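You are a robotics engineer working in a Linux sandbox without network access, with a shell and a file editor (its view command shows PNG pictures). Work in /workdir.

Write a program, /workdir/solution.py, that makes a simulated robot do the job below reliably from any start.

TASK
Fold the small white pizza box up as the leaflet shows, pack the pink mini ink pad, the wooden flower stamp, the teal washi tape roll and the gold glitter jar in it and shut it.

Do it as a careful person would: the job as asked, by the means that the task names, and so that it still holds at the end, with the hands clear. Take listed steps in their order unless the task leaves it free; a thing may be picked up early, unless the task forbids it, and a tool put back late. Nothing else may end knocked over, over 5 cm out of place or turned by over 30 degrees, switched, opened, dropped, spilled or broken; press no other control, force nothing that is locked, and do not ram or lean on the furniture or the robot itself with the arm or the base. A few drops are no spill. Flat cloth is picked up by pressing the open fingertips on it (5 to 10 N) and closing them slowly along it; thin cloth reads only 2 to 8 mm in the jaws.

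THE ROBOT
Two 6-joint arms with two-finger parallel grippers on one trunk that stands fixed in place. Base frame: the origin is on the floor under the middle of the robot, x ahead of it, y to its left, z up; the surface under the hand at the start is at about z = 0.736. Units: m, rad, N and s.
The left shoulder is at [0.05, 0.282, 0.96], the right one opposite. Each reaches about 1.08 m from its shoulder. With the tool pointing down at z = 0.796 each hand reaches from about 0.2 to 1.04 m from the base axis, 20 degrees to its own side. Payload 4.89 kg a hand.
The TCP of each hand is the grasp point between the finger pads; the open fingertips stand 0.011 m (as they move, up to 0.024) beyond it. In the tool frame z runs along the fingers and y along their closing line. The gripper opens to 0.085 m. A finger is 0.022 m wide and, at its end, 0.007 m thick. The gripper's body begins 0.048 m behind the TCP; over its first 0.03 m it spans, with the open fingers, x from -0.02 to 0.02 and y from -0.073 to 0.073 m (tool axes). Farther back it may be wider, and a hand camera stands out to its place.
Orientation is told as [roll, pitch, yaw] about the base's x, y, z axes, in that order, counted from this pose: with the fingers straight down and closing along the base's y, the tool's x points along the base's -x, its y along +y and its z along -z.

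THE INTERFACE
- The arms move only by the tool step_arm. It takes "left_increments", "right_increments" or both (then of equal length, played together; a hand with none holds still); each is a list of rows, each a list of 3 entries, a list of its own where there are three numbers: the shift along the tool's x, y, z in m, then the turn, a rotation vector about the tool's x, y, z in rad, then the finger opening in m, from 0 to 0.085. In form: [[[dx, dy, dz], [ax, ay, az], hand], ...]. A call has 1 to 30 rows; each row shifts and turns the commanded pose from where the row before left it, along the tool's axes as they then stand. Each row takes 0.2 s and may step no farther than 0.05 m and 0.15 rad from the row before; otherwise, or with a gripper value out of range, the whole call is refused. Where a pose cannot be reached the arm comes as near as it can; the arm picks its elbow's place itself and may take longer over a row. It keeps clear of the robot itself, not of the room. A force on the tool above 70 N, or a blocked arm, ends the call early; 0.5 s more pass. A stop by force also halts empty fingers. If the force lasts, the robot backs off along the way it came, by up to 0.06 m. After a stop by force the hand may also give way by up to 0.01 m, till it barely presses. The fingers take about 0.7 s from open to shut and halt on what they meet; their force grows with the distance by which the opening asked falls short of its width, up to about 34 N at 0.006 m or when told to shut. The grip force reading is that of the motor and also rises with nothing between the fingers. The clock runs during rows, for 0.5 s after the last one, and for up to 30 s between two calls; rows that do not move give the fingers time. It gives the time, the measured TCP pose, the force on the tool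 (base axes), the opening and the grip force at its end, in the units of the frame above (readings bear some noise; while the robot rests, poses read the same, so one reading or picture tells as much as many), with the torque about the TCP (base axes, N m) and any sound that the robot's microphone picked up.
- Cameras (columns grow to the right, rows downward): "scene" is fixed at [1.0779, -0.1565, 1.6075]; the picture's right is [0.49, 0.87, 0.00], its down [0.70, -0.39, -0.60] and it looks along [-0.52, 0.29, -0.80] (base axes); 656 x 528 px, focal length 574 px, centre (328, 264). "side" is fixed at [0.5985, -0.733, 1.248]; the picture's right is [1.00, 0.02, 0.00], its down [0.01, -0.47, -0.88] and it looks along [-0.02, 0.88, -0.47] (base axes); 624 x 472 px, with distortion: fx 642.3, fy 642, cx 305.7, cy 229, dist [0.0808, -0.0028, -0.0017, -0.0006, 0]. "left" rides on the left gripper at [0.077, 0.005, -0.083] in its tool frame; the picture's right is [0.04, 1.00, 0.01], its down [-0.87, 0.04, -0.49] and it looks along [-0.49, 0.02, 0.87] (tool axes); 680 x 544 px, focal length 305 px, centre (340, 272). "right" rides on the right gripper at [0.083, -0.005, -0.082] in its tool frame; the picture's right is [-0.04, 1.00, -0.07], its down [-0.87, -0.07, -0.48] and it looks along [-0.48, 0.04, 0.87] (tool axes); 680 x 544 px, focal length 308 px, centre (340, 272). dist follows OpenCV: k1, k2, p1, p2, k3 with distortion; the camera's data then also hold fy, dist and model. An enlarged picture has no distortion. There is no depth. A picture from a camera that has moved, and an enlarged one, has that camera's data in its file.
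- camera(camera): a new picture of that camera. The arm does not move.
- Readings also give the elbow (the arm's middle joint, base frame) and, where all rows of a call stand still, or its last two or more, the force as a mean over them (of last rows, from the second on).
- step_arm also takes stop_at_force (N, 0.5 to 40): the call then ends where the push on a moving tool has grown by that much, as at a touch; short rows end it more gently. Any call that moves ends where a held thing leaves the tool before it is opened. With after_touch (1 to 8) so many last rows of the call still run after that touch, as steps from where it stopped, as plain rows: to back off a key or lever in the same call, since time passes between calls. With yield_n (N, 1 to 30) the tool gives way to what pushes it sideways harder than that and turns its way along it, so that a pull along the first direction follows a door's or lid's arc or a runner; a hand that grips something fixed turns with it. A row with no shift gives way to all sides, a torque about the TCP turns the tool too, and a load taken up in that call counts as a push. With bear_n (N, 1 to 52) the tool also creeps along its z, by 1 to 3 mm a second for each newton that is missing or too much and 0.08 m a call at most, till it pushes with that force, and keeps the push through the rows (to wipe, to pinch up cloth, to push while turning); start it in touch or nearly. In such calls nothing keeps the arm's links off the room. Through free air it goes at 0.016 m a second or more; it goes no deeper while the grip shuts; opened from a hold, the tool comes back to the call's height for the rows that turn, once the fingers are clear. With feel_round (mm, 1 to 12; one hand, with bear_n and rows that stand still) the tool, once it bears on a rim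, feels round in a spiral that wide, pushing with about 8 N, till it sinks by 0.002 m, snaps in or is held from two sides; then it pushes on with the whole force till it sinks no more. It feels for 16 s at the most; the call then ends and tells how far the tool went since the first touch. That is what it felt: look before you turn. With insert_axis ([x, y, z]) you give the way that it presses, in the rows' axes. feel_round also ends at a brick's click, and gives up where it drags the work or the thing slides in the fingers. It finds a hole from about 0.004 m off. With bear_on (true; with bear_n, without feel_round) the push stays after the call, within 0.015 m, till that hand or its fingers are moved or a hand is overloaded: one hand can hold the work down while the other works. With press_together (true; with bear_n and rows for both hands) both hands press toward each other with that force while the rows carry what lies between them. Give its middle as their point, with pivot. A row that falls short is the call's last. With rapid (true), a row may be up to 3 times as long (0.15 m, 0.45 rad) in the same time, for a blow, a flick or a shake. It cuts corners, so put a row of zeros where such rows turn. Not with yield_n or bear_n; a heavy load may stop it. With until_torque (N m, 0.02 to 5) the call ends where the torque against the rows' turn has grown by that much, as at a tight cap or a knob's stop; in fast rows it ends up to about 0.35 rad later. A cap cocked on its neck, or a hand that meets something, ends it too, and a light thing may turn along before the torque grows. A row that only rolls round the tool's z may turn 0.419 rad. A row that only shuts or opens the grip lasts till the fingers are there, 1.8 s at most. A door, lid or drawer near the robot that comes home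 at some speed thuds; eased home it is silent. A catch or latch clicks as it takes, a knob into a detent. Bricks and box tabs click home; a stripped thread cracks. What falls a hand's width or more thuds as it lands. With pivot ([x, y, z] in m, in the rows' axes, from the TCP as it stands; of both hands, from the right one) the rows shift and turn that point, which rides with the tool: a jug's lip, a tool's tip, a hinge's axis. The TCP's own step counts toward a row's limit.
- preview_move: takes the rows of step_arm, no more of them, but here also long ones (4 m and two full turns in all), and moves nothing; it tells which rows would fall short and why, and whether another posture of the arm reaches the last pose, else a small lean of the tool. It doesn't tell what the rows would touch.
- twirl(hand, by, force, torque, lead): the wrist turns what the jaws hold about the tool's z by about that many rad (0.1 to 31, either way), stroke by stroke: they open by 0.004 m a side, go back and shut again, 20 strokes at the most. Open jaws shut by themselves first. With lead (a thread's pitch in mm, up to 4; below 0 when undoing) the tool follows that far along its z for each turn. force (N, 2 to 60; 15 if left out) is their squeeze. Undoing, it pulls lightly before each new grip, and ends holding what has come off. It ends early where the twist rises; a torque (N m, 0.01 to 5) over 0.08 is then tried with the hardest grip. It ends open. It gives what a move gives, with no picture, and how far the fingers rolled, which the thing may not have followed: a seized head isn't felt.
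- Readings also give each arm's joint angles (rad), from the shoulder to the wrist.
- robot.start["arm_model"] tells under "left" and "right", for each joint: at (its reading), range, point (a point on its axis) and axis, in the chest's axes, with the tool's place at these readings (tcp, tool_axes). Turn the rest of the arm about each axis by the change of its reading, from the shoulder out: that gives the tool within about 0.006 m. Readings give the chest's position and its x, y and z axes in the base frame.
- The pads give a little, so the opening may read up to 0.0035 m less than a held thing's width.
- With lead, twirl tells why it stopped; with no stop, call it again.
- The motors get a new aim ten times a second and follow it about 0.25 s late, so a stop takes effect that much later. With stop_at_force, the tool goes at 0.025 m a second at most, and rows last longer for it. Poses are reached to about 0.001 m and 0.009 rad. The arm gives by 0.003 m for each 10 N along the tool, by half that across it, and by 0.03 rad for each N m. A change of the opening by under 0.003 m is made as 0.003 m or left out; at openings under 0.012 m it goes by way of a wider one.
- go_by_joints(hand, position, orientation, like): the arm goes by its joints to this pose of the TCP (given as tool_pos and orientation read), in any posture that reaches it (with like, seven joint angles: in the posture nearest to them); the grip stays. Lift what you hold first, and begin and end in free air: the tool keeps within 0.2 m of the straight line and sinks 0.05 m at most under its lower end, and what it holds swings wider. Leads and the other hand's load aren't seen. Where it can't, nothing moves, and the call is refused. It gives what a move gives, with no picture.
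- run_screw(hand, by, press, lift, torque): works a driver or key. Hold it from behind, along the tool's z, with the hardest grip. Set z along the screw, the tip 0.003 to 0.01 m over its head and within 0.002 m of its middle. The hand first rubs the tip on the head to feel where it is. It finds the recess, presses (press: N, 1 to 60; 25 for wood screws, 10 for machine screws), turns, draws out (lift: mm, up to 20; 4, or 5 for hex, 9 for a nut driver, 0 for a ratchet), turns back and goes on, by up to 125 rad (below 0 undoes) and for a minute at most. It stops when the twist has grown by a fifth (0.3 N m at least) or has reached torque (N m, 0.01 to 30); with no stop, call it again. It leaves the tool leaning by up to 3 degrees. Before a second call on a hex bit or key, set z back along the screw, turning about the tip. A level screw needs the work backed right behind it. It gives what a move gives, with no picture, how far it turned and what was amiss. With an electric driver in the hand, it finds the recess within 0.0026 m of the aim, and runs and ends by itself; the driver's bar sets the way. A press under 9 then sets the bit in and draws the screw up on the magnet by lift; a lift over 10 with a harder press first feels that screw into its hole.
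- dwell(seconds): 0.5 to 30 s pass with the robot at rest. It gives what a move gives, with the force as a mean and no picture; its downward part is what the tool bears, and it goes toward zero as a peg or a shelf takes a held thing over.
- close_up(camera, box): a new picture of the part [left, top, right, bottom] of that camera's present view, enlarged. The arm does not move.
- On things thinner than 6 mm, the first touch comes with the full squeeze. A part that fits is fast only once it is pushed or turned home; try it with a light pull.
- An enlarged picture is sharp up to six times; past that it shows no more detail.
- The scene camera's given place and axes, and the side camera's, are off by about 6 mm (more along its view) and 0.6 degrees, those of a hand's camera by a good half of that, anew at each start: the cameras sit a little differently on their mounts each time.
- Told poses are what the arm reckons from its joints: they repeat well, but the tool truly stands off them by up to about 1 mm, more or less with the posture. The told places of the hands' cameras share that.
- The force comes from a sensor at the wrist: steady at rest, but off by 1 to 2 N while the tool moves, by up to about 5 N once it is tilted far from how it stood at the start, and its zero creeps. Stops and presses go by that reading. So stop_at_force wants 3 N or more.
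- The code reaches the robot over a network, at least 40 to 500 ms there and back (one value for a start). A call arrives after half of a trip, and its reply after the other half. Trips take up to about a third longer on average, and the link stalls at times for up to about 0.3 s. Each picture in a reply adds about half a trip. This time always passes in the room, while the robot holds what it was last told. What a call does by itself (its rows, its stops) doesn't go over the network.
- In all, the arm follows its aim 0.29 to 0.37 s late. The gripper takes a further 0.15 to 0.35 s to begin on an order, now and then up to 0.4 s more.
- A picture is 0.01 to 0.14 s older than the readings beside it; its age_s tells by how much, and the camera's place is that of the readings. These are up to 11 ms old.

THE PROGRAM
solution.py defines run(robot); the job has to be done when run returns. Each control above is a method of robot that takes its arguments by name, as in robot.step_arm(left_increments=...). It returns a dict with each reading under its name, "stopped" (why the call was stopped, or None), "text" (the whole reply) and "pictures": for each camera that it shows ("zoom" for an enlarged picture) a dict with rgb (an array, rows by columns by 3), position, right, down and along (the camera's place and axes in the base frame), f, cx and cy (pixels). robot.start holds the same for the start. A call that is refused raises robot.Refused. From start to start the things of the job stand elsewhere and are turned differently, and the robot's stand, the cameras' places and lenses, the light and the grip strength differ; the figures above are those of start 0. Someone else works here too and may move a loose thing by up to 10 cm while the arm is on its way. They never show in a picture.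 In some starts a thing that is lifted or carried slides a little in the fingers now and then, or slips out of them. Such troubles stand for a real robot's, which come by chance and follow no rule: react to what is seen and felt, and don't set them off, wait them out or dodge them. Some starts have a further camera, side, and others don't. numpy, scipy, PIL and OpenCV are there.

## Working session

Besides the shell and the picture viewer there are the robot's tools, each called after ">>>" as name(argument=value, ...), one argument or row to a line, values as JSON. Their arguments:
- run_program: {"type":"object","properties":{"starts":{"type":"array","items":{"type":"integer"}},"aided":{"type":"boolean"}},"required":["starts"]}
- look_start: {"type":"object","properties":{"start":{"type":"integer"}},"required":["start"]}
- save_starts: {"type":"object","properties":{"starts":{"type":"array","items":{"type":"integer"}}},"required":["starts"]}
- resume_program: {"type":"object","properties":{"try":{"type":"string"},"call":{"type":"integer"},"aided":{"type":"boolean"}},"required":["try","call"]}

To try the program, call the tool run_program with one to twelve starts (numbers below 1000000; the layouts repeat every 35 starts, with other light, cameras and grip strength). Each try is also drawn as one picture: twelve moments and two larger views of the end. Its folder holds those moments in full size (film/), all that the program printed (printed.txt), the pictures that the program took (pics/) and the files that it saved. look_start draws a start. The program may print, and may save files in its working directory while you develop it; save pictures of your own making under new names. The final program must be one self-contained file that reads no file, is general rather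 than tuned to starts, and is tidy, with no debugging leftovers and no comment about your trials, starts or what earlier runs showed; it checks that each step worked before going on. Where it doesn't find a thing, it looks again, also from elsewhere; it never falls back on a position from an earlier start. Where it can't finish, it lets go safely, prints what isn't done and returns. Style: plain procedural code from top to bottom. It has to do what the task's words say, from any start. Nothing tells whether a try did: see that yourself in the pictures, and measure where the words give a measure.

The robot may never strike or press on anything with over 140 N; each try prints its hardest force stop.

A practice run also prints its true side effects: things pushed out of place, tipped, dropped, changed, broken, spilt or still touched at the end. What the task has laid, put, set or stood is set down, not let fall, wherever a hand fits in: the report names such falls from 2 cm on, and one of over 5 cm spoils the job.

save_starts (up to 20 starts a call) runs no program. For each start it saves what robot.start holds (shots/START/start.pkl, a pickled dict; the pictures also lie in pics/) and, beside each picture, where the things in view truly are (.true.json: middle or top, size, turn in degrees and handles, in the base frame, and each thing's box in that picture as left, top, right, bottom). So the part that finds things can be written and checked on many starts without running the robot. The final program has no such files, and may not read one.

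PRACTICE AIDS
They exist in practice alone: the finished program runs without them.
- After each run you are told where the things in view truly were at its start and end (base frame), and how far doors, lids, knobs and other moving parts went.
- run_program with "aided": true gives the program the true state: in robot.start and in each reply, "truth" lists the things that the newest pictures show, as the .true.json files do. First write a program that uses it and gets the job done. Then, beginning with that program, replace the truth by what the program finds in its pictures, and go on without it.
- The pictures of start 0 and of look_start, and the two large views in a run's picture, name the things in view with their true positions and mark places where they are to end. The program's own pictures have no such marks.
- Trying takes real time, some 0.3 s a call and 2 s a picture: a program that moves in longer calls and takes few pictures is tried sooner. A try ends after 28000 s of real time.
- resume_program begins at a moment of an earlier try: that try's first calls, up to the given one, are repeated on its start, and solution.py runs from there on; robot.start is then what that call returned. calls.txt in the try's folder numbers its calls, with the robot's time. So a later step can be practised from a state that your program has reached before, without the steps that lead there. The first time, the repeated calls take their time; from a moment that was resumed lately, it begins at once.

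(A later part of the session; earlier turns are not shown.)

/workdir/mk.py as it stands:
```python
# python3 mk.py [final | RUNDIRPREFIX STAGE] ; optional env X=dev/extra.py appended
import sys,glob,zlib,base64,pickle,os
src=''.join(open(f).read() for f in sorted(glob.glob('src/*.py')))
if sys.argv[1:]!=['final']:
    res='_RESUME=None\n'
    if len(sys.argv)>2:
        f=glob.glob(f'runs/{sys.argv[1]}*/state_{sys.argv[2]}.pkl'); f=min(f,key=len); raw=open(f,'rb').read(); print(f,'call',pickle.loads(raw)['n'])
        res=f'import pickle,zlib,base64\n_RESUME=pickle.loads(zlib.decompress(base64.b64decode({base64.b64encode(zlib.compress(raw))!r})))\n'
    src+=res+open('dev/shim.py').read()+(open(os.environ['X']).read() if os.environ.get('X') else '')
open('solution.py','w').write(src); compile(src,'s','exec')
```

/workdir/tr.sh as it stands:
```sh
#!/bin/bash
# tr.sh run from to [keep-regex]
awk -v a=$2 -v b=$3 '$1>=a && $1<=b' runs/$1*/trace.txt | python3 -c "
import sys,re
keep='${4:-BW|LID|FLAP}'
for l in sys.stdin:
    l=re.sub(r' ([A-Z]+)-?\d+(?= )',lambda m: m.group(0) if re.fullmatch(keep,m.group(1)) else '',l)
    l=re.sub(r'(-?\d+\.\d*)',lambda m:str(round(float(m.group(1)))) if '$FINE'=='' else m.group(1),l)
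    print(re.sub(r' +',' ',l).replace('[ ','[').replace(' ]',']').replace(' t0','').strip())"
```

```bash
cd /workdir && ./tr.sh 076_start169 196 214 'FW|WT|IW'; cat dev/shim.py 2>/dev/null | head -120
```

```text
196 r[-1 -72 37] F[-1 0 4] g28 o19 FW91 WT12 IW99 true [1 2 2] y-84
197 r[0 -71 29] F[-2 0 4] g28 o19 FW90 WT11 IW115 true [1 2 2] y-84
198 r[-1 -71 27] F[0 1 6] g26 o19 FW90 WT12 IW121 true [1 2 2] y-84
199 r[-1 -70 26] F[-2 2 9] g23 o19 FW90 WT15 IW122 true [1 2 2] y-84
200 r[-1 -71 24] F[0 6 8] g22 o19 FW90 WT19 IW124 true [1 2 2] y-84
201 r[0 -72 22] F[-2 6 7] g19 o19 FW90 WT26 IW125 true [1 2 2] y-84
202 r[0 -72 12] F[-1 4 5] g25 o19 FW91 WT29 IW126 true [0 1 2] y-84
203 r[0 -78 12] F[-1 0 2] g10 o19 FW91 WT54 IW125 true [0 0 2] y-84
204 l[-85 30 69] F[1 -1 -2] g0 FW91 WT57 IW122 true [0 1 1] y-85 t1
205 l[-48 -77 69] F[0 -2 -2] g0 FW91 WT58 IW121 true [0 1 3] y-85
206 l[-48 -77 55] F[1 -2 -1] g0 o6 FW91 WT58 IW121 true [0 1 2] y-85
207 l[-49 -77 50] F[4 -4 28] g0 FW91 WT61 IW119 true [0 1 2] y-84
208 r[-1 -77 11] F[0 1 0] g13 o25 FW91 WT82 IW97 true [0 1 2] y-85
209 l[-49 -78 74] F[1 -1 -1] g0 FW89 WT81 IW97 true [0 1 2] y-85
210 r[0 -77 10] F[-1 1 0] g40 FW89 WT81 IW97 true [0 1 2] y-85
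211 l[-84 0 173] F[0 -1 -2] g85 r[84 1 175] F[-1 0 0] g85 FW89 WT81 IW97 true [0 1 2] y-85
212 l[-90 0 185] F[0 -2 -2] g85 r[90 0 185] F[-1 1 0] g85 FW89 WT81 IW97 true [0 1 2] y-85
213 FW89 WT81 IW97 true [0 1 2] y-85
# ---- dev shim
import pickle as _pk, time as _tm
np.set_printoptions(precision=1, suppress=True, linewidth=200)
_D = {'n': 0, 'T': {}, 'views': [], 'fresh': set(), 'k': 0}
_AB = {'left side':('side',-1),'right side':('side',1),'left back ear':('back ear',-1),'right back ear':('back ear',1),'left front ear':('front ear',-1),'right front ear':('front ear',1),'back wall':'back','front wall':'front','wall top':'top','inner wall':'inner','lid':'lid','lid flap':'flap','left lid wing':('wing',-1),'right lid wing':('wing',1)}
_SH = dict(zip(_AB.values(),'LS RS LBE RBE LFE RFE BW FW WT IW LID FLAP LW RW'.split()),floor='FLOOR')
def log(*a): print(f"[{_D['n']} {state['reading']['time']:.0f}s]", *a, file=open('log.txt', 'a'))
def _tr(): return ' '.join(f"{_SH[v]}{_D['T'][n]['now']:.0f}" for n, v in _AB.items() if n in _D['fresh'] and abs(_D['T'][n]['now']) > 2)
def _err():
    b = _D['T'].get('box'); return '' if not b else f"true {to_box(1000*np.array(b['centre']))-(0,81.6-81.6*cos(b['tilt']),81.6*sin(b['tilt']))} y{b['yaw']:.0f} t{b['tilt']}"
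_call0 = call
def call(control, **kw):
    _D['n'] += 1; r = _call0(control, **kw)
    if control != 'camera' or _D.get('last') != 'camera': _D['fresh'] = set()
    _D['last'] = control
    for t in r.get('truth') or []:
        n = t['name'].replace('small white pizza ', '').replace('box ', ''); _D['T'][n] = t; _D['fresh'].add(n)
    ex = [l for l in r['text'].split('\n') if l and not l.startswith(('time', 'left', 'right', 'chest', 'stops so'))]
    if ex and control != 'camera' and not (state['carrying'] and 'as much as was asked' in str(ex)): log('>>', str(ex)[:105])
    if control in ('step_arm', 'dwell'):
        print(_D['n'], *[f"{HANDS[h][0]}{to_box(fingertip(h))} F{reading(h,'ft_force')@turn(UP,state['box'][3])} g{1000*reading(h,'grip_width'):.1f}" for h in HANDS if f'{HANDS[h]}_increments' in kw], *[f"o{length(reading(h,'ft_force')):.0f}" for h in HANDS if f'{HANDS[h]}_increments' not in kw and length(reading(h,'ft_force'))>5], _tr(), _err(), file=open('trace.txt', 'a'))
    return r
_mv0 = make_view
def make_view(hand, picture, tcp, axes, gap):
    v = _mv0(hand, picture, tcp, axes, gap)
    _D['views'].append(dict(n=_D['n'], hand=hand, tool=(tcp, axes, gap), pic={k: x for k, x in picture.items() if k != 'rgb'}, T={k: _D['T'][k] for k in _D['T']}, box=state['box'].copy(), folds=dict(state['folds']), mounts=dict(state['mounts'])))
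    _pk.dump(_D['views'], open('views.pkl', 'wb')); return v
_look0 = look
def look(firm, unsure=(), *a, **k):
    b = state['box'].copy(); v = _look0(firm, unsure, *a, **k)
    log('look d', (state['box'] - b)[[0, 1, 3]], f"q{rim_match(v, state['box'], state['folds'], firm):.2f}", *[f"{_SH[n]}={state['folds'][n]:.0f}" for n in unsure], '|', _tr(), _err()); return v
def _wrap(name):
    f = globals()[name]
    def g(*a, **k):
        if name in _STAGES and not _D.get('in'):
            _D['k'] += 1
            if _RESUME and _D['k'] < _RESUME['k']: return
            _pk.dump(dict(k=_D['k'], n=_D['n'], state={x: (y.astype(np.float16) if x == 'room' else y) for x, y in state.items() if x not in ('robot', 'reading')}), open(f"state_{_D['k']}.pkl", 'wb'))
            log('== stage', _D['k'], name, str(a)[:24], state['box'])
        _D['in'] = _D.get('in', 0) + 1
        try: r = f(*a, **k)
        finally: _D['in'] -= 1
        if name not in _STAGES: log(name, str(r)[:150] if name != 'search_box' else (r[0], r[2]))
        return r
    globals()[name] = g
_STAGES = 'find_blank turn_blank make_room_for fold_panel fold_ears fold_front fold_back_wall crease_lid_panel tip_back pack_things shut_box'.split()
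for _n in _STAGES + ['best_pose', 'search_box', 'lid_height', 'footing']:
    if _n in globals(): _wrap(_n)
_begin0 = begin
def begin(robot):
    if 'left_tool_pos' not in robot.start: robot.start.update(robot.dwell(seconds=0.5)); _D['n'] += 1
    _begin0(robot)
    if _RESUME:
        state.update(_RESUME['state']); _D['n'] += _RESUME['n']
        if 'room' in state: state['room'] = state['room'].astype(float)

_IT={'ink pad':'pink mini ink pad','stamp':'wooden flower stamp','tape roll':'teal washi tape roll','glitter jar':'gold glitter jar'}
_spot0 = spot_things
def spot_things(*a, **k):
    r = _spot0(*a, **k)
    log('spot', a[2], *[f"{n[0]}{100*f['match']:.0f}/{length(f['place'] - 1000 * np.array(_D['T'][_IT[n]]['centre'][:2])) if _IT[n] in _D['T'] else 0:.0f}" for n, f in r.items()])
    return r
_pack0 = pack
def pack(name, foot): log('pack', name, name in state['things'] and np.array(best_grip(name))); _pack0(name, foot)
```

```bash
cd /workdir && cat > solution.py <<'EOF'
def run(robot):
    print(robot.start['text'][:1300])
    for t in robot.start.get('truth') or []:
        if 'now' in t and any(k in t['name'] for k in ('front wall', 'wall top', 'inner', 'front ear')):
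            print(t['name'], t['now'])
    robot.camera(camera='left')
    robot.camera(camera='right')
    robot.camera(camera='scene')
EOF
```

```text
(no output)
```

>>> resume_program(
  try="075_start169",
  call=215,
  aided=true,
)

```text
start 169: the program ran to its end; ended at 478 s after 3 calls; force stops 1, the hardest at 70 N; side effects: kit box front is still touched; kit box roll is still touched; kit box inner is still touched; picture: runs/077_start169/film.png
truly, at the start (base frame, m): small white pizza box middle [0.516, 0.068, 0.733], turned 4.0 degrees; pink mini ink pad middle [0.481, -0.273, 0.75], turned -49.0 degrees; small white pizza box inside top [0.516, 0.07, 0.735], turned 4.0 degrees; wooden flower stamp middle [0.416, -0.254, 0.752], turned 100.0 degrees; teal washi tape roll middle [0.526, -0.176, 0.751], turned 114.0 degrees; gold glitter jar middle [0.458, -0.176, 0.754], turned -73.0 degrees; flowered tea towel middle [0.606, -0.571, 0.753], its own corners [[0.598, -0.421, 0.733], [0.661, -0.551, 0.734], [0.545, -0.648, 0.733], [0.625, -0.57, 0.795]], 22% lying open; small white pizza box right side middle [0.612, 0.076, 0.733], turned to 0.0 degrees (shut 90.0, open 0.0); small white pizza box front wall middle [0.523, -0.033, 0.733], turned to -0.0 degrees (shut 90.0, open 0.0); small white pizza box back wall middle [0.508, 0.169, 0.733], turned to -0.0 degrees (shut 90.0, open 0.0); small white pizza box right front ear middle [0.619, -0.027, 0.733], turned to -0.0 degrees (shut 90.0, open 0.0); small white pizza box right back ear middle [0.604, 0.176, 0.733], turned to 0.0 degrees (shut 90.0, open 0.0); small white pizza box wall top middle [0.525, -0.055, 0.733], turned to 0.0 degrees (shut 90.0, open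 0.0); small white pizza box left side middle [0.42, 0.061, 0.733], turned to 0.0 degrees (shut 90.0, open 0.0); small white pizza box inner wall middle [0.527, -0.078, 0.733], turned to 0.0 degrees (shut 90.0, open 0.0); small white pizza box left front ear middle [0.428, -0.041, 0.733], turned to -0.0 degrees (shut 90.0, open 0.0)
truly, at the end (base frame, m): small white pizza box middle [0.492, 0.073, 0.733], turned -84.0 degrees; pink mini ink pad middle [0.481, -0.273, 0.75], turned -49.0 degrees; small white pizza box inside top [0.493, 0.073, 0.735], turned -84.0 degrees; wooden flower stamp middle [0.416, -0.254, 0.752], turned 100.0 degrees; teal washi tape roll middle [0.526, -0.176, 0.751], turned 114.0 degrees; gold glitter jar middle [0.458, -0.176, 0.754], turned -73.0 degrees; small white pizza box wall top middle [0.414, 0.065, 0.774], turned to 68.2 degrees (shut 90.0, open 0.0); small white pizza box inner wall middle [0.417, 0.066, 0.755], turned to 111.9 degrees (shut 90.0, open 0.0); small white pizza box front wall middle [0.41, 0.065, 0.753], turned to 90.1 degrees (shut 90.0, open 0.0); small white pizza box left front ear middle [0.408, 0.118, 0.754], turned to 89.6 degrees (shut 90.0, open 0.0); small white pizza box right front ear middle [0.419, 0.013, 0.754], turned to 89.6 degrees (shut 90.0, open 0.0); small white pizza box left side middle [0.484, 0.15, 0.753], turned to 87.7 degrees (shut 90.0, open 0.0); small white pizza box right side middle [0.499, -0.004, 0.753], turned to 87.7 degrees (shut 90.0, open 0.0); small white pizza box left back ear middle [0.568, 0.136, 0.753], turned to 81.1 degrees (shut 90.0, open 0.0); small white pizza box right back ear middle [0.579, 0.026, 0.753], turned to 80.4 degrees (shut 90.0, open 0.0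); small white pizza box back wall middle [0.592, 0.083, 0.733], turned to -0.0 degrees (shut 90.0, open 0.0)
truly, parts that move: small white pizza box right side turns from 90 (shut) to 0 (open) degrees: 0 at the start, 0 to 144.3 on the way, 87.7 at the end; small white pizza box front wall turns from 90 (shut) to 0 (open) degrees: -0 at the start, -0.1 to 90.8 on the way, 90.1 at the end; small white pizza box back wall turns from 90 (shut) to 0 (open) degrees: -0 at the start, -0.8 to -0 on the way, -0 at the end; small white pizza box right front ear turns from 90 (shut) to 0 (open) degrees: -0 at the start, -23.7 to 153.2 on the way, 89.6 at the end; small white pizza box right back ear turns from 90 (shut) to 0 (open) degrees: 0 at the start, -23.6 to 154.6 on the way, 80.4 at the end; small white pizza box wall top turns from 90 (shut) to 0 (open) degrees: 0 at the start, -0.1 to 69.7 on the way, 68.2 at the end; small white pizza box left side turns from 90 (shut) to 0 (open) degrees: 0 at the start, 0 to 144.3 on the way, 87.7 at the end; small white pizza box inner wall turns from 90 (shut) to 0 (open) degrees: 0 at the start, 0 to 126.3 on the way, 111.9 at the end
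time: 477.9
left_tool_pos: [0.4082, 0.1262, 0.8018]
left_orientation: [0.005, -0.531, -1.477]
left_ft_force: [-2.0, 0.2, 1.8]
left_mean force: [0.33, -3.24, 19.1]
left_ft_torque: [0.02, -0.13, 0.05]
left_grip_width: 0.0
left_grasp_force: 32.6
left_joint angles: [0.11, 0.288, 0.0, 2.51, 2.922, 1.054, -1.332]
left_elbow: [0.1799, 0.4, 1.3671]
right_tool_pos: [0.4142, 0.0653, 0.7667]
right_orientation: [-0.003, 0.002, 1.667]
right_ft_force: [-0.3, -0.5, 3.1]
right_mean force: [0.83, 0.66, 0.62]
right_ft_torque: [-0.06, 0.1, -0.01]
right_grip_width: 0.0125
right_grasp_force: 2.9
right_joint angles: [0.717, 0.593, 0.0, 1.864, 2.461, 1.574, -0.949]
right_elbow: [0.2348, -0.2591, 1.3122]
right joints allow a turn about the tool's z of: [4.014, -2.094]
chest position: [0.0001, 0.0, 0.96]
chest axes: [[1.0, -0.0001, 0.0], [0.0001, 1.0, 0.0], [0.0, 0.0, 1.0]]
stops so far: 1, the hardest at 70 N
stopped in row 1 (left hand): the force on the tool passed its limit at 70 N (the readings are from after the stop); the commanded pose is now the measured one
small white pizza box wall top 68.1
small white pizza box inner wall 107.4
small white pizza box front wall 89.6
small white pizza box left front ear 89.5
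small white pizza box right front ear 89.5
```

>>> resume_program(
  try="073_start159",
  call=198,
  aided=true,
)

```text
start 159: the program ran to its end; ended at 498 s after 3 calls; force stops 1, the hardest at 70 N; side effects: kit box is still touched; kit box front is still touched; kit box inner is still touched; picture: runs/078_start159/film.png
truly, at the start (base frame, m): small white pizza box middle [0.662, 0.162, 0.732], turned -12.0 degrees; pink mini ink pad middle [0.77, -0.196, 0.75], turned -15.0 degrees; small white pizza box inside top [0.662, 0.163, 0.733], turned -12.0 degrees; wooden flower stamp middle [0.743, -0.122, 0.752], turned -123.0 degrees; teal washi tape roll middle [0.857, -0.147, 0.748], turned -11.0 degrees; gold glitter jar middle [0.823, -0.101, 0.753], turned -62.0 degrees; small white pizza box left side middle [0.568, 0.182, 0.732], turned to 0.0 degrees (shut 90.0, open 0.0); small white pizza box left front ear middle [0.547, 0.081, 0.732], turned to -0.0 degrees (shut 90.0, open 0.0); small white pizza box left back ear middle [0.589, 0.28, 0.732], turned to 0.0 degrees (shut 90.0, open 0.0); small goods board middle [0.788, -0.145, 0.734], turned 111.0 degrees; small white pizza box front wall middle [0.641, 0.063, 0.732], turned to -0.0 degrees (shut 90.0, open 0.0); small white pizza box wall top middle [0.636, 0.04, 0.732], turned to 0.0 degrees (shut 90.0, open 0.0); small white pizza box back wall middle [0.683, 0.261, 0.732], turned to -0.0 degrees (shut 90.0, open 0.0); small white pizza box inner wall middle [0.632, 0.018, 0.732], turned to 0.0 degrees (shut 90.0, open 0.0); small white pizza box right side middle [0.756, 0.142, 0.732], turned to 0.0 degrees (shut 90.0, open 0.0); small white pizza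 box left lid wing middle [0.618, 0.375, 0.732], turned to 0.0 degrees (shut 90.0, open 0.0)
truly, at the end (base frame, m): small white pizza box middle [0.618, 0.176, 0.732], turned -80.0 degrees; pink mini ink pad middle [0.77, -0.196, 0.75], turned -15.0 degrees; small white pizza box inside top [0.619, 0.177, 0.733], turned -80.0 degrees; wooden flower stamp middle [0.743, -0.122, 0.752], turned -123.0 degrees; teal washi tape roll middle [0.857, -0.147, 0.748], turned -11.0 degrees; gold glitter jar middle [0.823, -0.101, 0.753], turned -62.0 degrees; small white pizza box wall top middle [0.541, 0.163, 0.772], turned to 71.3 degrees (shut 90.0, open 0.0); small white pizza box inner wall middle [0.544, 0.164, 0.754], turned to 108.9 degrees (shut 90.0, open 0.0); small white pizza box front wall middle [0.537, 0.162, 0.751], turned to 89.9 degrees (shut 90.0, open 0.0); small white pizza box left front ear middle [0.532, 0.215, 0.752], turned to 89.5 degrees (shut 90.0, open 0.0); small white pizza box right front ear middle [0.549, 0.111, 0.752], turned to 89.5 degrees (shut 90.0, open 0.0); small white pizza box left back ear middle [0.689, 0.244, 0.752], turned to 80.3 degrees (shut 90.0, open 0.0); small white pizza box back wall middle [0.718, 0.193, 0.732], turned to -0.3 degrees (shut 90.0, open 0.0); small white pizza box right back ear middle [0.708, 0.136, 0.752], turned to 81.0 degrees (shut 90.0, open 0.0); small white pizza box left side middle [0.605, 0.252, 0.752], turned to 88.4 degrees (shut 90.0, open 0.0); small white pizza box right side middle [0.631, 0.1, 0.752], turned to 88.3 degrees (shut 90.0, open 0.0)
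truly, parts that move: small white pizza box left side turns from 90 (shut) to 0 (open) degrees: 0 at the start, 0 to 144.3 on the way, 88.4 at the end; small white pizza box left front ear turns from 90 (shut) to 0 (open) degrees: -0 at the start, -23.8 to 152.1 on the way, 89.5 at the end; small white pizza box left back ear turns from 90 (shut) to 0 (open) degrees: 0 at the start, -23.8 to 152.8 on the way, 80.3 at the end; small white pizza box front wall turns from 90 (shut) to 0 (open) degrees: -0 at the start, -0 to 91.4 on the way, 89.9 at the end; small white pizza box wall top turns from 90 (shut) to 0 (open) degrees: 0 at the start, -1.2 to 97.9 on the way, 71.3 at the end; small white pizza box back wall turns from 90 (shut) to 0 (open) degrees: -0 at the start, -0.3 to -0 on the way, -0.3 at the end; small white pizza box inner wall turns from 90 (shut) to 0 (open) degrees: 0 at the start, -2 to 110.2 on the way, 108.9 at the end; small white pizza box right side turns from 90 (shut) to 0 (open) degrees: 0 at the start, 0 to 142.5 on the way, 88.3 at the end
time: 495.8
left_tool_pos: [0.6525, 0.1891, 0.7586]
left_orientation: [0.002, -0.478, -1.403]
left_ft_force: [-2.1, 0.3, 3.1]
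left_mean force: [-4.01, 2.25, 26.51]
left_ft_torque: [0.08, 0.01, 0.04]
left_grip_width: 0.0
left_grasp_force: 34.2
left_joint angles: [-0.023, 0.658, 0.0, 1.916, 2.651, 1.1, -1.407]
left_elbow: [0.3199, 0.4189, 1.2959]
right_tool_pos: [0.5402, 0.1629, 0.7682]
right_orientation: [-0.025, -0.005, 1.74]
right_ft_force: [-1.1, -0.3, 5.2]
right_mean force: [8.6, 1.4, 3.42]
right_ft_torque: [0.13, 0.42, -0.06]
right_grip_width: 0.0096
right_grasp_force: 43.8
right_joint angles: [0.707, 0.857, 0.0, 1.342, 2.222, 1.58, -1.035]
right_elbow: [0.3, -0.2061, 1.2381]
right joints allow a turn about the tool's z of: [4.014, -1.92]
chest position: [0.0, 0.0001, 0.9599]
chest axes: [[1.0, -0.0001, 0.0], [0.0001, 1.0, 0.0], [0.0, 0.0, 1.0]]
stops so far: 1, the hardest at 70 N
stopped in row 4 (left hand): the force on the tool passed its limit at 70 N (the readings are from after the stop); the commanded pose is now the measured one
small white pizza box wall top 69.9
small white pizza box inner wall 110.2
small white pizza box front wall 89.9
small white pizza box left front ear 89.5
small white pizza box right front ear 89.5
```

```bash
cd /workdir && cp solution.py tmp/probe.py && python3 mk.py final && md5sum solution.py && ls -d runs/07[7-9]* && ls runs/077*/pics runs/078*/pics | tail -20
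```

```text
02bd2a4fd1cb8ca3652e136770a56342  solution.py
runs/077_start169
runs/078_start159
runs/077_start169/pics:
257_left.json
257_left.png
258_right.json
258_right.png
259_scene.json
259_scene.png

runs/078_start159/pics:
239_left.json
239_left.png
240_right.json
240_right.png
241_scene.json
241_scene.png
```

>>> run_program(
  starts=[176,177,178,179,180,181,182,183,184,185],
)

```text
start 176: the program ran to its end; ended at 1188 s after 476 calls; force stops 0; side effects: none; picture: runs/079_start176/film.png
truly, at the start (base frame, m): small white pizza box middle [0.42, 0.078, 0.749], turned -52.0 degrees; pink mini ink pad middle [0.506, -0.184, 0.767], turned -54.0 degrees; small white pizza box inside top [0.421, 0.079, 0.75], turned -52.0 degrees; wooden flower stamp middle [0.432, -0.222, 0.769], turned 120.0 degrees; teal washi tape roll middle [0.47, -0.123, 0.766], turned 154.0 degrees; gold glitter jar middle [0.396, -0.144, 0.77], turned 13.0 degrees; pizza box leaflet middle [0.845, 0.107, 0.88], turned -86.0 degrees; small white pizza box right lid wing middle [0.63, 0.134, 0.749], turned to 0.0 degrees (shut 90.0, open 0.0); small white pizza box lid middle [0.574, 0.2, 0.749], turned to 0.0 degrees (shut 90.0, open 0.0); small white pizza box right back ear middle [0.558, 0.065, 0.749], turned to 0.0 degrees (shut 90.0, open 0.0); flowered tea towel middle [0.61, -0.492, 0.769], its own corners [[0.587, -0.343, 0.748], [0.662, -0.468, 0.75], [0.556, -0.575, 0.749], [0.629, -0.489, 0.811]], 22% lying open; small white pizza box lid flap middle [0.646, 0.257, 0.749], turned to 0.0 degrees (shut 90.0, open 0.0); small white pizza box back wall middle [0.499, 0.141, 0.749], turned to -0.0 degrees (shut 90.0, open 0.0); small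 white pizza box left lid wing middle [0.523, 0.27, 0.749], turned to 0.0 degrees (shut 90.0, open 0.0); small white pizza box right side middle [0.479, 0.003, 0.749], turned to 0.0 degrees (shut 90.0, open 0.0); small white pizza box left back ear middle [0.439, 0.216, 0.749], turned to 0.0 degrees (shut 90.0, open 0.0)
truly, at the end (base frame, m): small white pizza box middle [0.4, 0.087, 0.749], turned -85.0 degrees; pink mini ink pad middle [0.433, 0.119, 0.761], turned -85.0 degrees; small white pizza box inside top [0.402, 0.087, 0.75], turned -85.0 degrees; wooden flower stamp middle [0.366, 0.121, 0.764], turned 95.0 degrees; teal washi tape roll middle [0.374, 0.054, 0.76], turned 70.0 degrees; gold glitter jar middle [0.438, 0.052, 0.764], turned 54.0 degrees; small white pizza box left lid wing middle [0.398, 0.158, 0.772], turned to 96.4 degrees (shut 90.0, open 0.0); small white pizza box right lid wing middle [0.41, 0.017, 0.772], turned to 94.6 degrees (shut 90.0, open 0.0); small white pizza box left side middle [0.394, 0.164, 0.768], turned to 89.0 degrees (shut 90.0, open 0.0); small white pizza box right side middle [0.407, 0.011, 0.768], turned to 89.0 degrees (shut 90.0, open 0.0); small white pizza box lid middle [0.406, 0.088, 0.787], turned to 92.4 degrees (shut 90.0, open 0.0); small white pizza box left back ear middle [0.474, 0.148, 0.769], turned to 89.4 degrees (shut 90.0, open 0.0); small white pizza box right back ear middle [0.483, 0.039, 0.769], turned to 89.4 degrees (shut 90.0, open 0.0); small white pizza box wall top middle [0.322, 0.081, 0.789], turned to 77.7 degrees (shut 90.0, open 0.0); small white pizza box right front ear middle [0.326, 0.028, 0.769], turned to 89.5 degrees (shut 90.0, open 0.0); small white pizza box left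 front ear middle [0.318, 0.133, 0.769], turned to 89.5 degrees (shut 90.0, open 0.0)
truly, parts that move: small white pizza box right lid wing turns from 90 (shut) to 0 (open) degrees: 0 at the start, 0 to 158.4 on the way, 94.6 at the end; small white pizza box lid turns from 90 (shut) to 0 (open) degrees: 0 at the start, 0 to 92.4 on the way, 92.4 at the end; small white pizza box right back ear turns from 90 (shut) to 0 (open) degrees: 0 at the start, -22.9 to 154.1 on the way, 89.4 at the end; small white pizza box lid flap turns from 90 (shut) to 0 (open) degrees: 0 at the start, 0 to 111.6 on the way, 87.4 at the end; small white pizza box back wall turns from 90 (shut) to 0 (open) degrees: -0 at the start, -0.7 to 90.6 on the way, 88.5 at the end; small white pizza box left lid wing turns from 90 (shut) to 0 (open) degrees: 0 at the start, 0 to 161 on the way, 96.4 at the end; small white pizza box right side turns from 90 (shut) to 0 (open) degrees: 0 at the start, 0 to 144 on the way, 89 at the end; small white pizza box left back ear turns from 90 (shut) to 0 (open) degrees: 0 at the start, -25.3 to 153.3 on the way, 89.4 at the end
The box is folded, packed and shut.

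start 177: the program ran to its end; ended at 1265 s after 468 calls; force stops 0; side effects: none; picture: runs/079_start177/film.png
truly, at the start (base frame, m): small white pizza box middle [0.707, 0.189, 0.745], turned -33.0 degrees; pink mini ink pad middle [0.789, -0.096, 0.762], turned -37.0 degrees; small white pizza box inside top [0.708, 0.19, 0.747], turned -33.0 degrees; wooden flower stamp middle [0.792, -0.168, 0.765], turned -170.0 degrees; teal washi tape roll middle [0.686, -0.113, 0.762], turned -35.0 degrees; gold glitter jar middle [0.698, -0.172, 0.766], turned -89.0 degrees; small goods board middle [0.743, -0.144, 0.748], turned -87.0 degrees; small white pizza box left side middle [0.627, 0.242, 0.745], turned to 0.0 degrees (shut 90.0, open 0.0); small white pizza box left back ear middle [0.682, 0.326, 0.745], turned to 0.0 degrees (shut 90.0, open 0.0); small white pizza box left front ear middle [0.571, 0.156, 0.745], turned to -0.0 degrees (shut 90.0, open 0.0); small white pizza box back wall middle [0.763, 0.274, 0.745], turned to -0.0 degrees (shut 90.0, open 0.0); small white pizza box front wall middle [0.652, 0.104, 0.745], turned to -0.0 degrees (shut 90.0, open 0.0); small white pizza box wall top middle [0.639, 0.085, 0.745], turned to 0.0 degrees (shut 90.0, open 0.0); small white pizza box inner wall middle [0.627, 0.066, 0.745], turned to 0.0 degrees (shut 90.0, open 0.0); small white pizza box right side middle [0.788, 0.137, 0.745], turned to 0.0 degrees (shut 90.0, open 0.0); small white pizza box left lid wing middle [0.744, 0.404, 0.745], turned to 0.0 degrees (shut 90.0, open 0.0)
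truly, at the end (base frame, m): small white pizza box middle [0.615, 0.195, 0.745], turned -81.0 degrees; pink mini ink pad middle [0.645, 0.23, 0.757], turned -83.0 degrees; small white pizza box inside top [0.617, 0.195, 0.747], turned -81.0 degrees; wooden flower stamp middle [0.576, 0.228, 0.759], turned -81.0 degrees; teal washi tape roll middle [0.59, 0.16, 0.757], turned -76.0 degrees; gold glitter jar middle [0.657, 0.159, 0.761], turned -40.0 degrees; small white pizza box right lid wing middle [0.631, 0.125, 0.767], turned to 93.7 degrees (shut 90.0, open 0.0); small white pizza box left lid wing middle [0.609, 0.265, 0.767], turned to 97.5 degrees (shut 90.0, open 0.0); small white pizza box right side middle [0.627, 0.119, 0.765], turned to 89.2 degrees (shut 90.0, open 0.0); small white pizza box left side middle [0.603, 0.271, 0.765], turned to 89.2 degrees (shut 90.0, open 0.0); small white pizza box lid middle [0.622, 0.196, 0.782], turned to 94.3 degrees (shut 90.0, open 0.0); small white pizza box wall top middle [0.537, 0.183, 0.785], turned to 83.1 degrees (shut 90.0, open 0.0); small white pizza box left back ear middle [0.684, 0.261, 0.765], turned to 89.3 degrees (shut 90.0, open 0.0); small white pizza box right back ear middle [0.701, 0.153, 0.765], turned to 89.3 degrees (shut 90.0, open 0.0); small white pizza box right front ear middle [0.546, 0.131, 0.765], turned to 89.5 degrees (shut 90.0, open 0.0); small white pizza box left front ear middle [0.529, 0.235, 0.765], turned to 89.5 degrees (shut 90.0, open 0.0)
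truly, parts that move: small white pizza box left side turns from 90 (shut) to 0 (open) degrees: 0 at the start, 0 to 145 on the way, 89.2 at the end; small white pizza box left back ear turns from 90 (shut) to 0 (open) degrees: 0 at the start, -25.5 to 154 on the way, 89.3 at the end; small white pizza box left front ear turns from 90 (shut) to 0 (open) degrees: -0 at the start, -25.5 to 152.8 on the way, 89.5 at the end; small white pizza box back wall turns from 90 (shut) to 0 (open) degrees: -0 at the start, -0.2 to 90.6 on the way, 87.7 at the end; small white pizza box front wall turns from 90 (shut) to 0 (open) degrees: -0 at the start, -0 to 91.3 on the way, 89.3 at the end; small white pizza box wall top turns from 90 (shut) to 0 (open) degrees: 0 at the start, -1.7 to 98 on the way, 83.1 at the end; small white pizza box inner wall turns from 90 (shut) to 0 (open) degrees: 0 at the start, -2.5 to 108.8 on the way, 95.8 at the end; small white pizza box right side turns from 90 (shut) to 0 (open) degrees: 0 at the start, 0 to 142.7 on the way, 89.2 at the end
The box is folded, packed and shut.

start 178: the program ran to its end; ended at 1183 s after 437 calls; force stops 0; side effects: none; picture: runs/079_start178/film.png
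truly, at the start (base frame, m): small white pizza box middle [0.398, 0.11, 0.742], turned -98.0 degrees; pink mini ink pad middle [0.478, -0.208, 0.76], turned -171.0 degrees; small white pizza box inside top [0.4, 0.11, 0.743], turned -98.0 degrees; wooden flower stamp middle [0.422, -0.152, 0.761], turned -141.0 degrees; teal washi tape roll middle [0.536, -0.162, 0.758], turned 83.0 degrees; gold glitter jar middle [0.5, -0.101, 0.761], turned 170.0 degrees; pizza box leaflet middle [0.876, 0.154, 0.873], turned -84.0 degrees; small white pizza box left lid wing middle [0.609, 0.167, 0.742], turned to 0.0 degrees (shut 90.0, open 0.0); flowered tea towel middle [0.671, -0.498, 0.761], its own corners [[0.637, -0.351, 0.741], [0.721, -0.469, 0.742], [0.623, -0.584, 0.741], [0.69, -0.494, 0.804]], 22% lying open; small white pizza box lid flap middle [0.684, 0.068, 0.742], turned to 0.0 degrees (shut 90.0, open 0.0); small white pizza box left back ear middle [0.512, 0.19, 0.742], turned to 0.0 degrees (shut 90.0, open 0.0); small white pizza box lid middle [0.594, 0.081, 0.742], turned to 0.0 degrees (shut 90.0, open 0.0); small white pizza box back wall middle [0.499, 0.095, 0.742], turned to -0.0 degrees (shut 90.0, open 0.0); small white pizza box right lid wing middle [0.583, -0.005, 0.742], turned to 0.0 degrees (shut 90.0, open 0.0); small white pizza box left side middle [0.413, 0.205, 0.742], turned to 0.0 degrees (shut 90.0, open 0.0); small white pizza box right back ear middle [0.484, 0.001, 0.742], turned to 0.0 degrees (shut 90.0, open 0.0)
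truly, at the end (base frame, m): small white pizza box middle [0.432, 0.121, 0.742], turned -87.0 degrees; pink mini ink pad middle [0.465, 0.152, 0.754], turned -177.0 degrees; small white pizza box inside top [0.433, 0.121, 0.743], turned -87.0 degrees; wooden flower stamp middle [0.4, 0.157, 0.756], turned -87.0 degrees; teal washi tape roll middle [0.403, 0.09, 0.752], turned 36.0 degrees; gold glitter jar middle [0.47, 0.084, 0.756], turned -148.0 degrees; small white pizza box right lid wing middle [0.439, 0.052, 0.764], turned to 97.9 degrees (shut 90.0, open 0.0); small white pizza box left lid wing middle [0.432, 0.192, 0.764], turned to 96.2 degrees (shut 90.0, open 0.0); small white pizza box right side middle [0.435, 0.045, 0.761], turned to 89.0 degrees (shut 90.0, open 0.0); small white pizza box left side middle [0.428, 0.198, 0.761], turned to 89.0 degrees (shut 90.0, open 0.0); small white pizza box lid middle [0.437, 0.122, 0.779], turned to 92.6 degrees (shut 90.0, open 0.0); small white pizza box right back ear middle [0.513, 0.071, 0.761], turned to 89.4 degrees (shut 90.0, open 0.0); small white pizza box wall top middle [0.353, 0.117, 0.781], turned to 79.7 degrees (shut 90.0, open 0.0); small white pizza box left back ear middle [0.507, 0.18, 0.761], turned to 89.4 degrees (shut 90.0, open 0.0); small white pizza box right front ear middle [0.356, 0.065, 0.761], turned to 89.5 degrees (shut 90.0, open 0.0); small white pizza box left front ear middle [0.351, 0.17, 0.761], turned to 89.5 degrees (shut 90.0, open 0.0)
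truly, parts that move: small white pizza box left lid wing turns from 90 (shut) to 0 (open) degrees: 0 at the start, 0 to 160.7 on the way, 96.2 at the end; small white pizza box lid flap turns from 90 (shut) to 0 (open) degrees: 0 at the start, 0 to 111.3 on the way, 87.3 at the end; small white pizza box left back ear turns from 90 (shut) to 0 (open) degrees: 0 at the start, -25.2 to 154.2 on the way, 89.4 at the end; small white pizza box lid turns from 90 (shut) to 0 (open) degrees: 0 at the start, 0 to 92.6 on the way, 92.6 at the end; small white pizza box back wall turns from 90 (shut) to 0 (open) degrees: -0 at the start, -0.8 to 90.6 on the way, 88.6 at the end; small white pizza box right lid wing turns from 90 (shut) to 0 (open) degrees: 0 at the start, 0 to 163.5 on the way, 97.9 at the end; small white pizza box left side turns from 90 (shut) to 0 (open) degrees: 0 at the start, 0 to 144.8 on the way, 89 at the end; small white pizza box right back ear turns from 90 (shut) to 0 (open) degrees: 0 at the start, -23 to 155.3 on the way, 89.4 at the end
The box is folded, packed and shut.

start 179: the program ran to its end; ended at 1276 s after 464 calls; force stops 0; side effects: none; picture: runs/079_start179/film.png
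truly, at the start (base frame, m): small white pizza box middle [0.543, 0.205, 0.732], turned -58.0 degrees; pink mini ink pad middle [0.665, -0.143, 0.75], turned 140.0 degrees; small white pizza box inside top [0.544, 0.206, 0.734], turned -58.0 degrees; wooden flower stamp middle [0.619, -0.218, 0.751], turned -70.0 degrees; teal washi tape roll middle [0.583, -0.117, 0.75], turned -102.0 degrees; gold glitter jar middle [0.55, -0.195, 0.752], turned -14.0 degrees; small white pizza box back wall middle [0.628, 0.26, 0.732], turned to -0.0 degrees (shut 90.0, open 0.0); small white pizza box left back ear middle [0.576, 0.34, 0.732], turned to 0.0 degrees (shut 90.0, open 0.0); small white pizza box lid middle [0.709, 0.311, 0.732], turned to 0.0 degrees (shut 90.0, open 0.0); small white pizza box left side middle [0.491, 0.287, 0.732], turned to 0.0 degrees (shut 90.0, open 0.0); small white pizza box right back ear middle [0.679, 0.179, 0.732], turned to 0.0 degrees (shut 90.0, open 0.0); small white pizza box left lid wing middle [0.665, 0.386, 0.732], turned to 0.0 degrees (shut 90.0, open 0.0); small white pizza box right side middle [0.595, 0.124, 0.732], turned to 0.0 degrees (shut 90.0, open 0.0); small white pizza box right lid wing middle [0.758, 0.24, 0.732], turned to 0.0 degrees (shut 90.0, open 0.0); small white pizza box front wall middle [0.458, 0.151, 0.732], turned to -0.0 degrees (shut 90.0, open 0.0); small white pizza box left front ear middle [0.405, 0.231, 0.732], turned to -0.0 degrees (shut 90.0, open 0.0)
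truly, at the end (base frame, m): small white pizza box middle [0.542, 0.196, 0.732], turned -79.0 degrees; pink mini ink pad middle [0.57, 0.232, 0.745], turned 101.0 degrees; small white pizza box inside top [0.544, 0.196, 0.734], turned -79.0 degrees; wooden flower stamp middle [0.501, 0.226, 0.746], turned -79.0 degrees; teal washi tape roll middle [0.514, 0.161, 0.745], turned -141.0 degrees; gold glitter jar middle [0.583, 0.165, 0.747], turned -163.0 degrees; small white pizza box right lid wing middle [0.559, 0.127, 0.755], turned to 95.4 degrees (shut 90.0, open 0.0); small white pizza box left lid wing middle [0.532, 0.266, 0.755], turned to 96.4 degrees (shut 90.0, open 0.0); small white pizza box right side middle [0.557, 0.12, 0.752], turned to 89.1 degrees (shut 90.0, open 0.0); small white pizza box left side middle [0.527, 0.271, 0.752], turned to 89.1 degrees (shut 90.0, open 0.0); small white pizza box lid middle [0.548, 0.197, 0.769], turned to 92.6 degrees (shut 90.0, open 0.0); small white pizza box right back ear middle [0.63, 0.157, 0.752], turned to 89.7 degrees (shut 90.0, open 0.0); small white pizza box left back ear middle [0.609, 0.264, 0.752], turned to 89.4 degrees (shut 90.0, open 0.0); small white pizza box wall top middle [0.465, 0.181, 0.772], turned to 78.7 degrees (shut 90.0, open 0.0); small white pizza box right front ear middle [0.475, 0.129, 0.752], turned to 89.5 degrees (shut 90.0, open 0.0); small white pizza box left front ear middle [0.455, 0.232, 0.752], turned to 89.5 degrees (shut 90.0, open 0.0)
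truly, parts that move: small white pizza box back wall turns from 90 (shut) to 0 (open) degrees: -0 at the start, -0.8 to 90.6 on the way, 88.8 at the end; small white pizza box left back ear turns from 90 (shut) to 0 (open) degrees: 0 at the start, -21.1 to 154.4 on the way, 89.4 at the end; small white pizza box lid turns from 90 (shut) to 0 (open) degrees: 0 at the start, 0 to 92.6 on the way, 92.6 at the end; small white pizza box left side turns from 90 (shut) to 0 (open) degrees: 0 at the start, 0 to 143.4 on the way, 89.1 at the end; small white pizza box right back ear turns from 90 (shut) to 0 (open) degrees: 0 at the start, -21.4 to 152.9 on the way, 89.7 at the end; small white pizza box left lid wing turns from 90 (shut) to 0 (open) degrees: 0 at the start, 0 to 161.2 on the way, 96.4 at the end; small white pizza box right side turns from 90 (shut) to 0 (open) degrees: 0 at the start, 0 to 143.4 on the way, 89.1 at the end; small white pizza box right lid wing turns from 90 (shut) to 0 (open) degrees: 0 at the start, 0 to 159.5 on the way, 95.4 at the end
The box is folded, packed and shut.

start 180: the program ran to its end; ended at 1207 s after 468 calls; force stops 0; side effects: none; picture: runs/079_start180/film.png
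truly, at the start (base frame, m): small white pizza box middle [0.58, 0.083, 0.742], turned 16.0 degrees; pink mini ink pad middle [0.449, -0.232, 0.758], turned 139.0 degrees; small white pizza box inside top [0.579, 0.085, 0.743], turned 16.0 degrees; wooden flower stamp middle [0.379, -0.191, 0.76], turned -35.0 degrees; teal washi tape roll middle [0.48, -0.159, 0.759], turned -145.0 degrees; gold glitter jar middle [0.381, -0.11, 0.762], turned -118.0 degrees; small white pizza box back wall middle [0.551, 0.181, 0.742], turned to -0.0 degrees (shut 90.0, open 0.0); small white pizza box left back ear middle [0.46, 0.153, 0.742], turned to 0.0 degrees (shut 90.0, open 0.0); small white pizza box lid middle [0.524, 0.273, 0.742], turned to 0.0 degrees (shut 90.0, open 0.0); small white pizza box right back ear middle [0.643, 0.207, 0.742], turned to 0.0 degrees (shut 90.0, open 0.0); small white pizza box left side middle [0.488, 0.056, 0.742], turned to 0.0 degrees (shut 90.0, open 0.0); flowered tea towel middle [0.569, -0.587, 0.761], its own corners [[0.578, -0.437, 0.741], [0.625, -0.575, 0.742], [0.499, -0.657, 0.741], [0.588, -0.589, 0.804]], 22% lying open; small goods board middle [0.427, -0.182, 0.744], turned 168.0 degrees; small white pizza box left lid wing middle [0.44, 0.251, 0.742], turned to 0.0 degrees (shut 90.0, open 0.0); small white pizza box right side middle [0.672, 0.111, 0.742], turned to 0.0 degrees (shut 90.0, open 0.0); small white pizza box right lid wing middle [0.607, 0.3, 0.742], turned to 0.0 degrees (shut 90.0, open 0.0)
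truly, at the end (base frame, m): small white pizza box middle [0.534, 0.105, 0.742], turned -85.0 degrees; pink mini ink pad middle [0.564, 0.139, 0.753], turned 95.0 degrees; small white pizza box inside top [0.535, 0.105, 0.743], turned -85.0 degrees; wooden flower stamp middle [0.497, 0.139, 0.755], turned 96.0 degrees; teal washi tape roll middle [0.505, 0.073, 0.754], turned 171.0 degrees; gold glitter jar middle [0.572, 0.069, 0.758], turned -72.0 degrees; small white pizza box left lid wing middle [0.531, 0.175, 0.764], turned to 94.7 degrees (shut 90.0, open 0.0); small white pizza box right lid wing middle [0.545, 0.035, 0.764], turned to 94.6 degrees (shut 90.0, open 0.0); small white pizza box left side middle [0.526, 0.181, 0.761], turned to 89.1 degrees (shut 90.0, open 0.0); small white pizza box right side middle [0.541, 0.028, 0.761], turned to 89.1 degrees (shut 90.0, open 0.0); small white pizza box lid middle [0.54, 0.105, 0.779], turned to 93.5 degrees (shut 90.0, open 0.0); small white pizza box left back ear middle [0.606, 0.166, 0.761], turned to 90.5 degrees (shut 90.0, open 0.0); small white pizza box right back ear middle [0.616, 0.058, 0.761], turned to 90.5 degrees (shut 90.0, open 0.0); small white pizza box wall top middle [0.455, 0.097, 0.781], turned to 78.5 degrees (shut 90.0, open 0.0); small white pizza box right front ear middle [0.461, 0.045, 0.761], turned to 89.5 degrees (shut 90.0, open 0.0); small white pizza box left front ear middle [0.451, 0.149, 0.761], turned to 89.5 degrees (shut 90.0, open 0.0)
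truly, parts that move: small white pizza box back wall turns from 90 (shut) to 0 (open) degrees: -0 at the start, -0.8 to 90.6 on the way, 87.6 at the end; small white pizza box left back ear turns from 90 (shut) to 0 (open) degrees: 0 at the start, -25.1 to 155 on the way, 90.5 at the end; small white pizza box lid turns from 90 (shut) to 0 (open) degrees: 0 at the start, -0.3 to 93.5 on the way, 93.5 at the end; small white pizza box right back ear turns from 90 (shut) to 0 (open) degrees: 0 at the start, -22.3 to 152.8 on the way, 90.5 at the end; small white pizza box left side turns from 90 (shut) to 0 (open) degrees: 0 at the start, 0 to 144.8 on the way, 89.1 at the end; small white pizza box left lid wing turns from 90 (shut) to 0 (open) degrees: 0 at the start, 0 to 158.3 on the way, 94.7 at the end; small white pizza box right side turns from 90 (shut) to 0 (open) degrees: 0 at the start, 0 to 143.8 on the way, 89.1 at the end; small white pizza box right lid wing turns from 90 (shut) to 0 (open) degrees: 0 at the start, 0 to 158.4 on the way, 94.6 at the end
The box is folded, packed and shut.

start 181: the program ran to its end; ended at 1152 s after 456 calls; force stops 0; side effects: none; picture: runs/079_start181/film.png
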